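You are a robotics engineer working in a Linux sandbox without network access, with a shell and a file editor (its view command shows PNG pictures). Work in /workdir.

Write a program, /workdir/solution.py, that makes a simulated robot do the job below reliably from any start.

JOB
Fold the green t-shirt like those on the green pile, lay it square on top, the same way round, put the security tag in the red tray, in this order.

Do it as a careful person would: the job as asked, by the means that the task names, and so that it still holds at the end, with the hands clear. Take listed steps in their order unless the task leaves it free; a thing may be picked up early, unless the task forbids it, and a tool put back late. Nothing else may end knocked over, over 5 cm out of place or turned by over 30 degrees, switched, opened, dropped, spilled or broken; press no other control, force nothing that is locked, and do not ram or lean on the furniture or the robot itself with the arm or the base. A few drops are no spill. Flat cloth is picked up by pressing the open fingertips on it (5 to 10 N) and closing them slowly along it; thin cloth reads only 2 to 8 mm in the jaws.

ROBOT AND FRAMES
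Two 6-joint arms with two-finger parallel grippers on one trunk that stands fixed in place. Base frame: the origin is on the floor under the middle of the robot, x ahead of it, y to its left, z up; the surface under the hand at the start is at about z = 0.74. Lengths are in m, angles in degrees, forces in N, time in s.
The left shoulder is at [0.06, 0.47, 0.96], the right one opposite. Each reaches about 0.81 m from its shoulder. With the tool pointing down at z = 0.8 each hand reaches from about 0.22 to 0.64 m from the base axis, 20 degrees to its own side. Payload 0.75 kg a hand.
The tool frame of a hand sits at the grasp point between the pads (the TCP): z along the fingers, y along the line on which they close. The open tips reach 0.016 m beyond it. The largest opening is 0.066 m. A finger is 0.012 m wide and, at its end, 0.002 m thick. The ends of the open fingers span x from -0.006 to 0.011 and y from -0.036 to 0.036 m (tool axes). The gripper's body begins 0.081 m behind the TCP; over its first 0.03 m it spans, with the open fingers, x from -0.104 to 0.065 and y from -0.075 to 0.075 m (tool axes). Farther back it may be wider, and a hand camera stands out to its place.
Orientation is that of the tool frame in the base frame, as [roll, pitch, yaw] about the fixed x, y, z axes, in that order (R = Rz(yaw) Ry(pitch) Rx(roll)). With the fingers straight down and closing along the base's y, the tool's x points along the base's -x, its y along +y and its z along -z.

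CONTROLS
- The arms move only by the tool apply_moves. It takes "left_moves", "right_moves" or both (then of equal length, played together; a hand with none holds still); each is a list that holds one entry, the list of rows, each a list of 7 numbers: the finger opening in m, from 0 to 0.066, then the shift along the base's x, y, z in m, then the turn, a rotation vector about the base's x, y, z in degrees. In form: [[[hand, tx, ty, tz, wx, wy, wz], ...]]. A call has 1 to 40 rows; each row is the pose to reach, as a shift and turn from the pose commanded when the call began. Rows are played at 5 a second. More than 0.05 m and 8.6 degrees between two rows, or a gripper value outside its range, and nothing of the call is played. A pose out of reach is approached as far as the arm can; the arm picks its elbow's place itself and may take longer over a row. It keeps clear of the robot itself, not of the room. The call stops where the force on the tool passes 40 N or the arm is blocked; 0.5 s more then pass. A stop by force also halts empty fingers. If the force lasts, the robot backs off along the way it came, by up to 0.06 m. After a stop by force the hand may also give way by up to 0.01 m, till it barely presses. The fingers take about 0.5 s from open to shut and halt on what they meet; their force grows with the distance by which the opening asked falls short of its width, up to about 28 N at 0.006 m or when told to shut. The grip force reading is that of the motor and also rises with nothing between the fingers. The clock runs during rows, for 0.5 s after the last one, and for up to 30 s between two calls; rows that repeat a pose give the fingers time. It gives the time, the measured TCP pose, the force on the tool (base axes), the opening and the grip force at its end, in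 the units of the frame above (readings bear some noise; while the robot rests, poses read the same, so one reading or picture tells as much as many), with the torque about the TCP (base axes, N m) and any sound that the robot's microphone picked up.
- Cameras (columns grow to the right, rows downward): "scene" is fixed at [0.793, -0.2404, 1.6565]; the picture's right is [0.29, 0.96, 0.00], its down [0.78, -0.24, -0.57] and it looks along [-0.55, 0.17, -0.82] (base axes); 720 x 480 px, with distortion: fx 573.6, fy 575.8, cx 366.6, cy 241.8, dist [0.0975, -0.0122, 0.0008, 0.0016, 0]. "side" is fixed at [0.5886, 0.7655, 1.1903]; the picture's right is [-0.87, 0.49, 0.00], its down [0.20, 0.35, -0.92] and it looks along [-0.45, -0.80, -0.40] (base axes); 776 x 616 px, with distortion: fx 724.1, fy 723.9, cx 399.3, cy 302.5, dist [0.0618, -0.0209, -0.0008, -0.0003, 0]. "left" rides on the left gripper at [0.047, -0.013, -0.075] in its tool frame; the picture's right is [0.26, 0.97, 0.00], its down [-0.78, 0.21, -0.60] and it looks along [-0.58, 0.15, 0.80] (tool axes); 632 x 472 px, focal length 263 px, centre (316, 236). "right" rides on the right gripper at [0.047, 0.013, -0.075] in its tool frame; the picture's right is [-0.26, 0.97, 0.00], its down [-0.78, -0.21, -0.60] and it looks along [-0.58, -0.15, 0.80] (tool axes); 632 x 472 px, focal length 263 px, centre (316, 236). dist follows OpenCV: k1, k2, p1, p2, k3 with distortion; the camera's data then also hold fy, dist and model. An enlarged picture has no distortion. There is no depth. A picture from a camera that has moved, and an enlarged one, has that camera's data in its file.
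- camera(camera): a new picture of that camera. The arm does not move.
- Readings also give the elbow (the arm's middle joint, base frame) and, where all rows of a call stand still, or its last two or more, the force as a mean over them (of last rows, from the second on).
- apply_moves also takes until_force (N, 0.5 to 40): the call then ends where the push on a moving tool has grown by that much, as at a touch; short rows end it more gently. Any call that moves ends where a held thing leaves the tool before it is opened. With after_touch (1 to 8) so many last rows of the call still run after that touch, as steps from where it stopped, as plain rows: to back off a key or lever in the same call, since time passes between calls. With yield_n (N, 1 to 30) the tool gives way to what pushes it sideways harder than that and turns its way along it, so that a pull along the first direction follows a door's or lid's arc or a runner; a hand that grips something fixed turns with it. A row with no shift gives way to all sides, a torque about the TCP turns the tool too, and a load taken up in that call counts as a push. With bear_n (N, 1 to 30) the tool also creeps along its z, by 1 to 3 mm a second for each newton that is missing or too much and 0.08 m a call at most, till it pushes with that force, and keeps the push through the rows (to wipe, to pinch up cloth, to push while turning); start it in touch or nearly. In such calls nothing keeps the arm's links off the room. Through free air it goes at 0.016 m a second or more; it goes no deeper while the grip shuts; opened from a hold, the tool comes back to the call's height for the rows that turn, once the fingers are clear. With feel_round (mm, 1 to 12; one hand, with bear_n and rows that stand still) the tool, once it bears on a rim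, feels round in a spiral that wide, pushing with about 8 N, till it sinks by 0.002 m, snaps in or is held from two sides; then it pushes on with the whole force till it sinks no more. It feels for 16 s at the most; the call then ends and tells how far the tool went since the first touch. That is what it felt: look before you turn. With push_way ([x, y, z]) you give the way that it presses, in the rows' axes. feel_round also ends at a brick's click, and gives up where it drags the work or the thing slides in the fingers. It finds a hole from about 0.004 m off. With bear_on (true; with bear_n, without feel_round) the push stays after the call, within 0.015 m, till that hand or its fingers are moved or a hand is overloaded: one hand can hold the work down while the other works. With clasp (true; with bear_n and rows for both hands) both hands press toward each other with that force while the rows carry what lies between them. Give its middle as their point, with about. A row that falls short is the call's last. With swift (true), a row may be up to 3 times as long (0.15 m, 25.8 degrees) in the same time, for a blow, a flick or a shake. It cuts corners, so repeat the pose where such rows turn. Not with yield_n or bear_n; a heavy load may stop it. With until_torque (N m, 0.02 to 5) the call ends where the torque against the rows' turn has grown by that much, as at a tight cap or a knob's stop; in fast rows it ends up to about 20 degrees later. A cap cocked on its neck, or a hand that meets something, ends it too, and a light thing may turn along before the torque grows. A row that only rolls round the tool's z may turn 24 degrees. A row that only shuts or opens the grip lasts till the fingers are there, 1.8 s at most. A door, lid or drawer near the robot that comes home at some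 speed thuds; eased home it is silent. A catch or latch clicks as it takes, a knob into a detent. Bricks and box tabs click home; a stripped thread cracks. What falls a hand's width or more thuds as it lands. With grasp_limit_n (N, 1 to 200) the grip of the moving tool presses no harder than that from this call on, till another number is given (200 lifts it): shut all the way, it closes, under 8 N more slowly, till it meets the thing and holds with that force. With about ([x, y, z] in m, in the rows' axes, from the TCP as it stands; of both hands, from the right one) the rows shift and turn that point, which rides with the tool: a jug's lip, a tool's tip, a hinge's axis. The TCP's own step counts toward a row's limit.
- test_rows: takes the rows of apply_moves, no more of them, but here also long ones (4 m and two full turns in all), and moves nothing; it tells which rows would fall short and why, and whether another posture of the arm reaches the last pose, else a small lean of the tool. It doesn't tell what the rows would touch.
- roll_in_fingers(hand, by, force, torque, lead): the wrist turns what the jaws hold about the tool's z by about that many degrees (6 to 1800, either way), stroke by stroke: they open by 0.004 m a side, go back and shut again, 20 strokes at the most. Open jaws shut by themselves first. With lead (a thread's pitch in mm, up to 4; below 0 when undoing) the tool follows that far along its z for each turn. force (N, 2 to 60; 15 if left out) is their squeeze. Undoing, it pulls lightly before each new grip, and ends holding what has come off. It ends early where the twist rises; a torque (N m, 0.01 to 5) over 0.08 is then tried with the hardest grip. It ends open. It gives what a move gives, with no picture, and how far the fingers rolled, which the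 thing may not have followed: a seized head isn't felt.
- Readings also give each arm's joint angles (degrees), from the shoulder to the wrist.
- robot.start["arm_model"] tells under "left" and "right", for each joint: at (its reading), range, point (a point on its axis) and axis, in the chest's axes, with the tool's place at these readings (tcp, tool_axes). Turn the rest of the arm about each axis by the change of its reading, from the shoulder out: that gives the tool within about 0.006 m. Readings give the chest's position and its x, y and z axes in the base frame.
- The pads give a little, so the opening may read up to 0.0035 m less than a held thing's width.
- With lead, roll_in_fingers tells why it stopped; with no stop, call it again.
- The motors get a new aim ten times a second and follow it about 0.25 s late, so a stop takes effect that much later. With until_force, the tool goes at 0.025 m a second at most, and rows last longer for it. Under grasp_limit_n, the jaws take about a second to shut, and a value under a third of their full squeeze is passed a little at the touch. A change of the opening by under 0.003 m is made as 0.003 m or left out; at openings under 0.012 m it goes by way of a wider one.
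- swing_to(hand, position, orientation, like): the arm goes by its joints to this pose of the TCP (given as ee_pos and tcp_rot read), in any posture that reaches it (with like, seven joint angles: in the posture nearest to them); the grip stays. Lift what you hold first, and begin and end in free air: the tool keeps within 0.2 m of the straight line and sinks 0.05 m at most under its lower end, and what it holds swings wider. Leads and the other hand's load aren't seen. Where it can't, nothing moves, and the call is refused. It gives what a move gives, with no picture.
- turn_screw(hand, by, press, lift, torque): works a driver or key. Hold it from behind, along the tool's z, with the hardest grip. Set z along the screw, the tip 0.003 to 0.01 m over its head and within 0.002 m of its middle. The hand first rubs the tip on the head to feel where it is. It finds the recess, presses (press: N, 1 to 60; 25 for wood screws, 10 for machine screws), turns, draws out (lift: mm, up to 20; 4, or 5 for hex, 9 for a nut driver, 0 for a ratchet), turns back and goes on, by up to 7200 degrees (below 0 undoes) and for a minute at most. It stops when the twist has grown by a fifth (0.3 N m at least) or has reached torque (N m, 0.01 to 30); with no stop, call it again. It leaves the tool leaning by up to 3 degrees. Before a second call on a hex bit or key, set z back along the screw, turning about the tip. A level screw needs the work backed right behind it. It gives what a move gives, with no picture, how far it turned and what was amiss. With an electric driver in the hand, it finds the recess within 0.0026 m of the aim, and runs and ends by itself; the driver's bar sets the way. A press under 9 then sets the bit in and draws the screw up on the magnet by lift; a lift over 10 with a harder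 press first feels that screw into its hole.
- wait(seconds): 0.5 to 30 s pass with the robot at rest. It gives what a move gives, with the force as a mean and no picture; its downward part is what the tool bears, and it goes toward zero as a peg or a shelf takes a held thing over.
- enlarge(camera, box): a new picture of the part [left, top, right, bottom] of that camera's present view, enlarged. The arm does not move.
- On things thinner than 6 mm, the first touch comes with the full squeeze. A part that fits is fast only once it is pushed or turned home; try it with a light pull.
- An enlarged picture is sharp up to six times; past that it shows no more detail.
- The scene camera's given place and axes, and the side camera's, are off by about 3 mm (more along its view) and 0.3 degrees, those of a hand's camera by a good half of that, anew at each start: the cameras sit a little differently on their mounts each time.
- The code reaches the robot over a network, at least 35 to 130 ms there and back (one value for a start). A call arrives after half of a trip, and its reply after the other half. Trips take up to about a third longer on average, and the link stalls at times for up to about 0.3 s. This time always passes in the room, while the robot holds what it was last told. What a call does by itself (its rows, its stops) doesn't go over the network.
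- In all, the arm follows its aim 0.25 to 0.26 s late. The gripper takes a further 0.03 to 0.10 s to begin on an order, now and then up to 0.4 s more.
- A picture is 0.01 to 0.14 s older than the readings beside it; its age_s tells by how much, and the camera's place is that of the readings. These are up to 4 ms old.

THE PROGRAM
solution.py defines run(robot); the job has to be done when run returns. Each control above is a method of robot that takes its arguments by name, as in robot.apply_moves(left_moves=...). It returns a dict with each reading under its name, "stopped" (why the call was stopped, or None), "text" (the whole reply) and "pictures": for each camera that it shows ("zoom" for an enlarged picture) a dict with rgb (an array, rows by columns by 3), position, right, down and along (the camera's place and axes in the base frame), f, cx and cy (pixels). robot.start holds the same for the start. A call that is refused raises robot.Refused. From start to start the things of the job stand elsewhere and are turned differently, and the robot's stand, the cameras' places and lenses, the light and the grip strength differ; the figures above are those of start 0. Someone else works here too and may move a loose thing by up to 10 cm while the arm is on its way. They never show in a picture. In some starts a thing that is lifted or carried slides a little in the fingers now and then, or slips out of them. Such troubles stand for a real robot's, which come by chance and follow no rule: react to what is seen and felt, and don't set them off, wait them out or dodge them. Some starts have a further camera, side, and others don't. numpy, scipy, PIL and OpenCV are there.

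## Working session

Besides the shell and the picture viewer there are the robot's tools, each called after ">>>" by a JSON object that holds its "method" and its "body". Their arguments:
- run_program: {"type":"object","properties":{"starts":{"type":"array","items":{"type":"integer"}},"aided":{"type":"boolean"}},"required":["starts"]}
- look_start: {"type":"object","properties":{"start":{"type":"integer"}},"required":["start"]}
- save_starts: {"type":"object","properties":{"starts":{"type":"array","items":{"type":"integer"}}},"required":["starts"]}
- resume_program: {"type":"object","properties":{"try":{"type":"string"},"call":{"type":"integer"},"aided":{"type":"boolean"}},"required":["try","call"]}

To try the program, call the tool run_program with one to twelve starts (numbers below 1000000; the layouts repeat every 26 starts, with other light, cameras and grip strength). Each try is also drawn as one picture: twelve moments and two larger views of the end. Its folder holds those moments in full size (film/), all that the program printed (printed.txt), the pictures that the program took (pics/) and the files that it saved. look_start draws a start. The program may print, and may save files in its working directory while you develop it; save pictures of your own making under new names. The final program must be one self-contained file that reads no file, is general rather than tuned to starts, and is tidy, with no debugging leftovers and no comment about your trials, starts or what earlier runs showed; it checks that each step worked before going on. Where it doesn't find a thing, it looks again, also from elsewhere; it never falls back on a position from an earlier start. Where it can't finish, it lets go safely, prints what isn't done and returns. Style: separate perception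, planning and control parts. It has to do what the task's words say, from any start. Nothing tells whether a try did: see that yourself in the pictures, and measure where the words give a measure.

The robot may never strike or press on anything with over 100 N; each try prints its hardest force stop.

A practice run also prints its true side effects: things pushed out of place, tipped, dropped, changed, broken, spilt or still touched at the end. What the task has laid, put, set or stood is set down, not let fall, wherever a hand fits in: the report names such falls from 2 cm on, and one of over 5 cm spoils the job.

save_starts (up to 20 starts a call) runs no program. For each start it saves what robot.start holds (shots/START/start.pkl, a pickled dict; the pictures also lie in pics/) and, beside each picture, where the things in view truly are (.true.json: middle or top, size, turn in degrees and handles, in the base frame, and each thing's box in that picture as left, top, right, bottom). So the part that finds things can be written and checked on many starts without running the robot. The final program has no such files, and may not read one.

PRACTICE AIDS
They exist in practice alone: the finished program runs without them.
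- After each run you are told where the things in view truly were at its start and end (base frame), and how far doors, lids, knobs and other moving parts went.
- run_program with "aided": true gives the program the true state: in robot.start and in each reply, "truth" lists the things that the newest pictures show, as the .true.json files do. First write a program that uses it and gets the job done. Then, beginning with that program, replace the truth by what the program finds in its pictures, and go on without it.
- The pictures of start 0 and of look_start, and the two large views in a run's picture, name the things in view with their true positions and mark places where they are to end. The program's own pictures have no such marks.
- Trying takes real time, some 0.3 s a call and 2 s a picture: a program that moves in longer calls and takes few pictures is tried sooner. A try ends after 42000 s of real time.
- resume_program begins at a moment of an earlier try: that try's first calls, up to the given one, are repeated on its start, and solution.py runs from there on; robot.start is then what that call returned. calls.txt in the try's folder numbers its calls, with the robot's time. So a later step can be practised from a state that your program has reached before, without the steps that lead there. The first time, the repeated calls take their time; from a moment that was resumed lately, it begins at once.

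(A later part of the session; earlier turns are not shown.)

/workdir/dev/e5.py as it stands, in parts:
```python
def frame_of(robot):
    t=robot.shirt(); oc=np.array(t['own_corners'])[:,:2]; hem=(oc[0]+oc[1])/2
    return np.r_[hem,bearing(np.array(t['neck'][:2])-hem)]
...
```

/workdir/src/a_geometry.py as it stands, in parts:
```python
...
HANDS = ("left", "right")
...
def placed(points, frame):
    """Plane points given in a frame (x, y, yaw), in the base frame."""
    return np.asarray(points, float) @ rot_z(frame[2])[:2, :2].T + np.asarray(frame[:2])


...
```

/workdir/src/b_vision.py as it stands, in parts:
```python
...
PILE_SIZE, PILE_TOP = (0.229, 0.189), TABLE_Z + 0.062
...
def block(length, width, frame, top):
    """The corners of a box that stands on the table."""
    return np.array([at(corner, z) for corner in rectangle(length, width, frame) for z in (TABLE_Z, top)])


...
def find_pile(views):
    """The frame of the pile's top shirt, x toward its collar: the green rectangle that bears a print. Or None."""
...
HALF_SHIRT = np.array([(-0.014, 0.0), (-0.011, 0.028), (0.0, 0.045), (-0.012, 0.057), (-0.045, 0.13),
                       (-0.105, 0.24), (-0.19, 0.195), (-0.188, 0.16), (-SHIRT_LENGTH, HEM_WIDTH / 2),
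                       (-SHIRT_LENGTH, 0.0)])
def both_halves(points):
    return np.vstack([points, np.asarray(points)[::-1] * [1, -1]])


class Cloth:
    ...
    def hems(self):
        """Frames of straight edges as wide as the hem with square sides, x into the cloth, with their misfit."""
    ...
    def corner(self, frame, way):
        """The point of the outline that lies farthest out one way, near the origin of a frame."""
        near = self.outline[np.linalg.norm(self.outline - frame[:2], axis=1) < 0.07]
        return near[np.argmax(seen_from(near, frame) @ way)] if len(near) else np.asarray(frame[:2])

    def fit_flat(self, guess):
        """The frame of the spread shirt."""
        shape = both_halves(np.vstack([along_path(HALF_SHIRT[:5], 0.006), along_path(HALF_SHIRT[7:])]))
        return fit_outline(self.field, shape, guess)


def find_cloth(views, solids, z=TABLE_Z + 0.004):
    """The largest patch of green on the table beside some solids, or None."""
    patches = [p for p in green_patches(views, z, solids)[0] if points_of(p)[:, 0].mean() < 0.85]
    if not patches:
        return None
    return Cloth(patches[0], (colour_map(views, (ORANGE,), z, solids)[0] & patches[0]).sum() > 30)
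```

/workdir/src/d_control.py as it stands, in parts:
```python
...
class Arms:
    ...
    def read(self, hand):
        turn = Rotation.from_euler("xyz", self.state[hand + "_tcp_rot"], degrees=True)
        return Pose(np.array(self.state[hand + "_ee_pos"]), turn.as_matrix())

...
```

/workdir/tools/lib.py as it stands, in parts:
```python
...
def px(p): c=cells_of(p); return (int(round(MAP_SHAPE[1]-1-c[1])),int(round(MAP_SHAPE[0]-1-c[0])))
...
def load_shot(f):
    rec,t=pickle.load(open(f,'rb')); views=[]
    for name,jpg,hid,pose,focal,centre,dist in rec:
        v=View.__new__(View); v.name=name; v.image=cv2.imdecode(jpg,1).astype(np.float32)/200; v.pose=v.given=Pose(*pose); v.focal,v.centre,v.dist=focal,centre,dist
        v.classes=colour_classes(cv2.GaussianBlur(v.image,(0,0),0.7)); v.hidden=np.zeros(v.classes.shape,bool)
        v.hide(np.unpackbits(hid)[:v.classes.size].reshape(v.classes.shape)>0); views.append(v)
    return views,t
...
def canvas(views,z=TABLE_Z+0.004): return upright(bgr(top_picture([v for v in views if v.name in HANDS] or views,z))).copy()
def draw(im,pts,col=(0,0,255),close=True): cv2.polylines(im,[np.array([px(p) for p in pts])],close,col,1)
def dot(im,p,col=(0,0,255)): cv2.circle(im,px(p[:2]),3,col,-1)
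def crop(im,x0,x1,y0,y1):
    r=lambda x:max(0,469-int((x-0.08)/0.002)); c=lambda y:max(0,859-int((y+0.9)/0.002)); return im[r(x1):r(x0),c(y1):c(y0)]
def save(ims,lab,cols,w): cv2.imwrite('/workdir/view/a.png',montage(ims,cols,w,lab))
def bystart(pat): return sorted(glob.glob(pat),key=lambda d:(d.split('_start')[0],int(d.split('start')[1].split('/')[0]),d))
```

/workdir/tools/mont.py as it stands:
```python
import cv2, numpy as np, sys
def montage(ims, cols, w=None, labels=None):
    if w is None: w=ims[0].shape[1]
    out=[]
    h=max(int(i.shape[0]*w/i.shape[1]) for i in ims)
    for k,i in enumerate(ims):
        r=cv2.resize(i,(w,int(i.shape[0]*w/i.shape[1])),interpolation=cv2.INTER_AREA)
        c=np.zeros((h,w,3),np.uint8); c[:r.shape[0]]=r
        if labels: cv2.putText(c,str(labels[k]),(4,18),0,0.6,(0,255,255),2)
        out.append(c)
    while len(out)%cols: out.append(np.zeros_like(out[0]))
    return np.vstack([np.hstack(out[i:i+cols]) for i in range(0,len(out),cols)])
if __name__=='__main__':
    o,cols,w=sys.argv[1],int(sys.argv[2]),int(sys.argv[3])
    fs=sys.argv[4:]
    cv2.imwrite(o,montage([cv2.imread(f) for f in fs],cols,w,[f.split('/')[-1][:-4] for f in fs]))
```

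View /workdir/view/a.png

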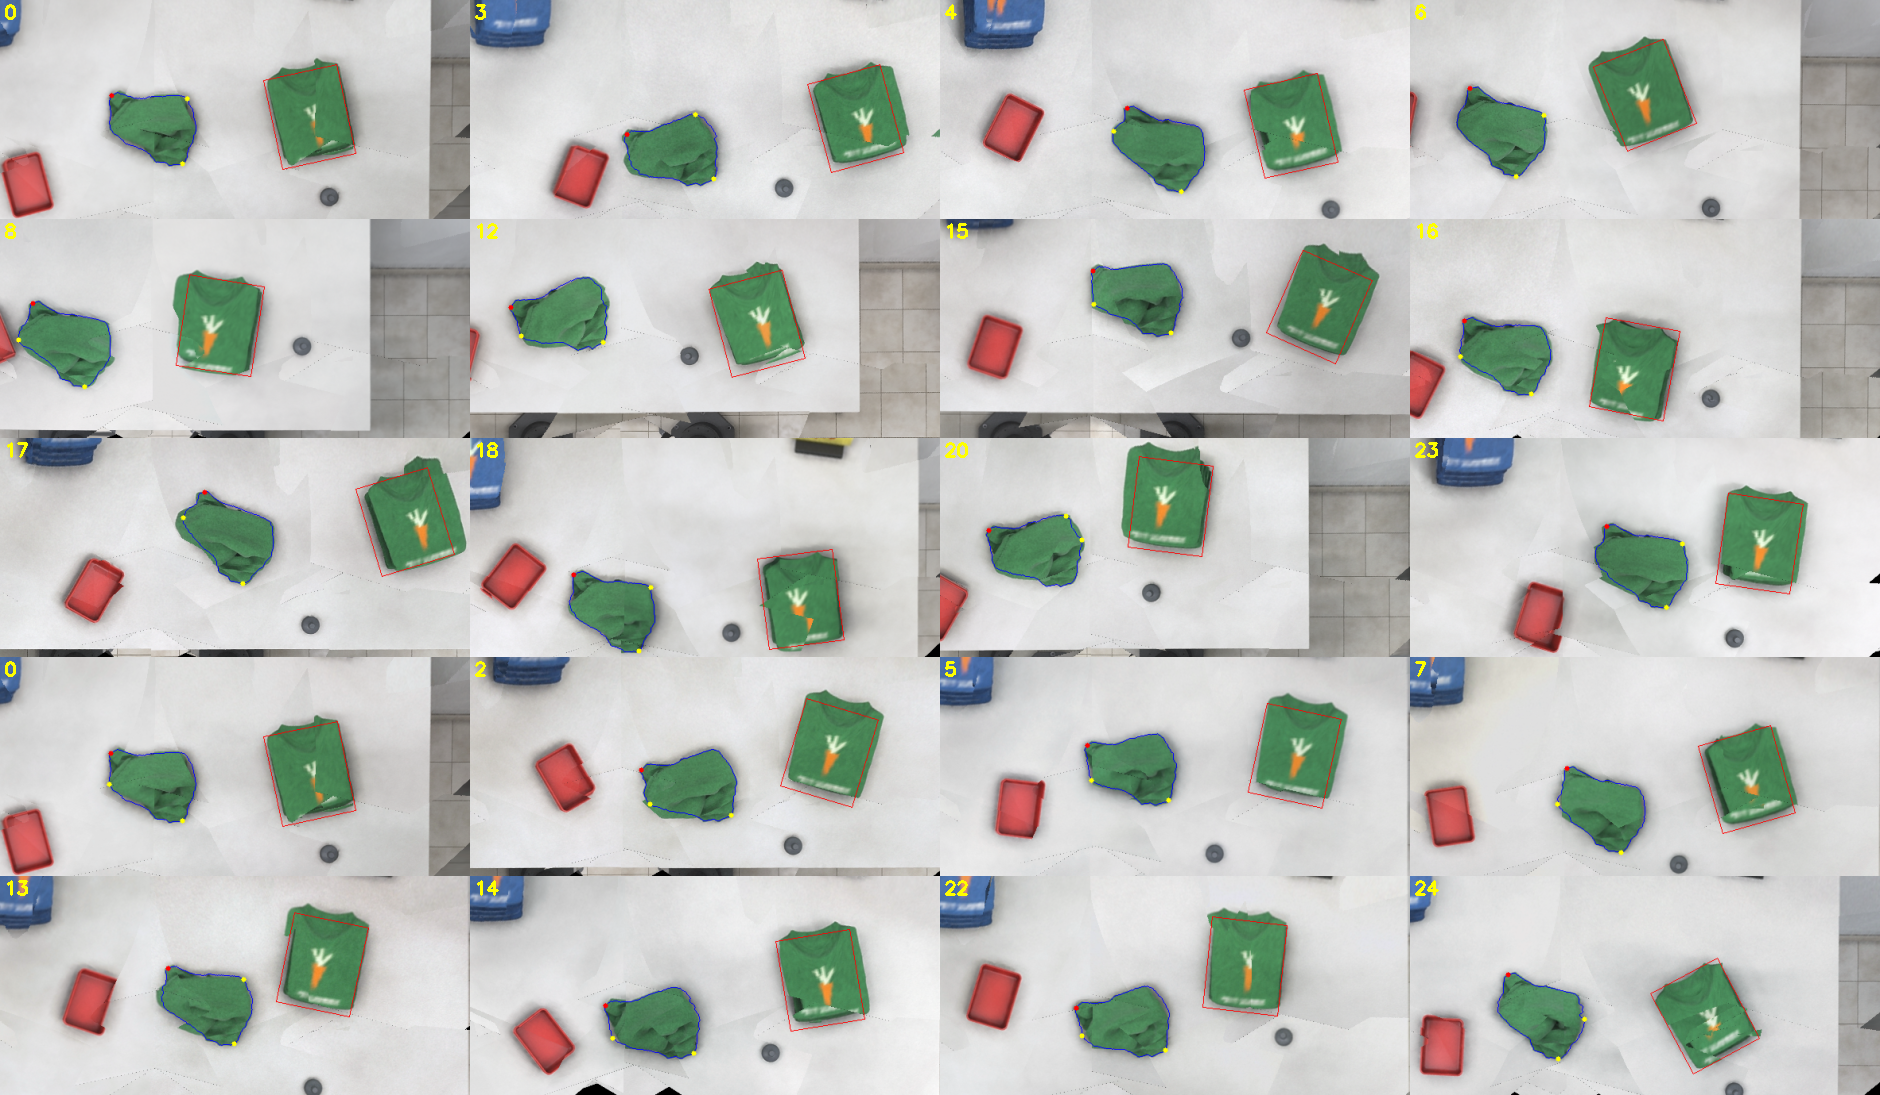

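```bash
cd /workdir && python3 - <<'E'
exec(open('tools/lib.py').read())
import time
ims=[];lab=[]
for d in bystart('runs/008_*'):
    st=int(d.split('start')[-1]); views,_=load_shot(glob.glob(d+'/m*start.pkl')[0]); pile=find_pile([v for v in views if v.name in HANDS]); solids=[block(0.25,0.21,pile,PILE_TOP)]
    for tag in ('line','stretch','flat'):
        views,t=load_shot(glob.glob(d+f'/m*{tag}.pkl')[0]); 
        if tag!='line': views=[v for v in views if v.name in HANDS]
        im=canvas(views[::-1] if tag!='line' else views[1:]); c=find_cloth(views,solids); draw(im,c.outline,(255,0,0))
        if tag=='line':
            for i,q in enumerate(t['own_corners']+[t['neck']]): cv2.putText(im,'0123n'[i],np.array(px(q[:2]))+[-4,4],0,0.5,(255,0,255),1)
        else:
            t0=time.time(); H=c.hems(); print(st,tag,[round(float(m)*1000,1) for m,f in H[:3]],round(c.area,3),c.printed,round(time.time()-t0,1))
            f=H[0][1]; draw(im,placed([(0.12,.157),(0,.157),(0,-.157),(0.12,-.157)],f),close=False)
            for s in (1,-1): dot(im,c.corner(np.r_[placed([0,s*.157],f),f[2]],np.array([-1,s])))
            if tag=='flat':
                F=c.fit_flat(np.array([0.65,c.centre[1],0])); draw(im,placed(both_halves(HALF_SHIRT),F),(0,255,255))
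        ims.append(crop(im,0.18,0.78,-0.32,0.32)); lab.append(f'{st} {tag}')
save(ims,lab,6,315)
E
```

```text
0 stretch [1.8, 7.0, 8.3] 0.097 False 0.3
0 flat [3.5, 6.9, 9.4] 0.111 False 0.3
2 stretch [5.5, 9.2, 13.8] 0.066 False 0.4
2 flat [0.9, 9.4, 9.8] 0.119 True 0.3
5 stretch [3.3, 6.4, 10.0] 0.093 False 0.3
5 flat [2.8, 7.9, 8.9] 0.11 False 0.4
7 stretch [2.6, 7.7, 10.2] 0.094 False 0.4
7 flat [5.5, 7.8, 9.9] 0.117 False 0.3
13 stretch [6.7, 7.0, 9.7] 0.087 False 0.4
13 flat [6.4, 8.4, 10.0] 0.096 True 0.4
14 stretch [1.9, 6.7, 9.7] 0.095 False 0.3
14 flat [2.8, 8.9, 9.0] 0.128 False 0.4
22 stretch [2.1, 6.0, 7.1] 0.098 False 0.3
22 flat [2.2, 9.6, 10.1] 0.129 False 0.3
24 stretch [2.3, 7.6, 10.9] 0.096 False 0.3
24 flat [3.2, 9.0, 9.6] 0.122 False 0.3
```

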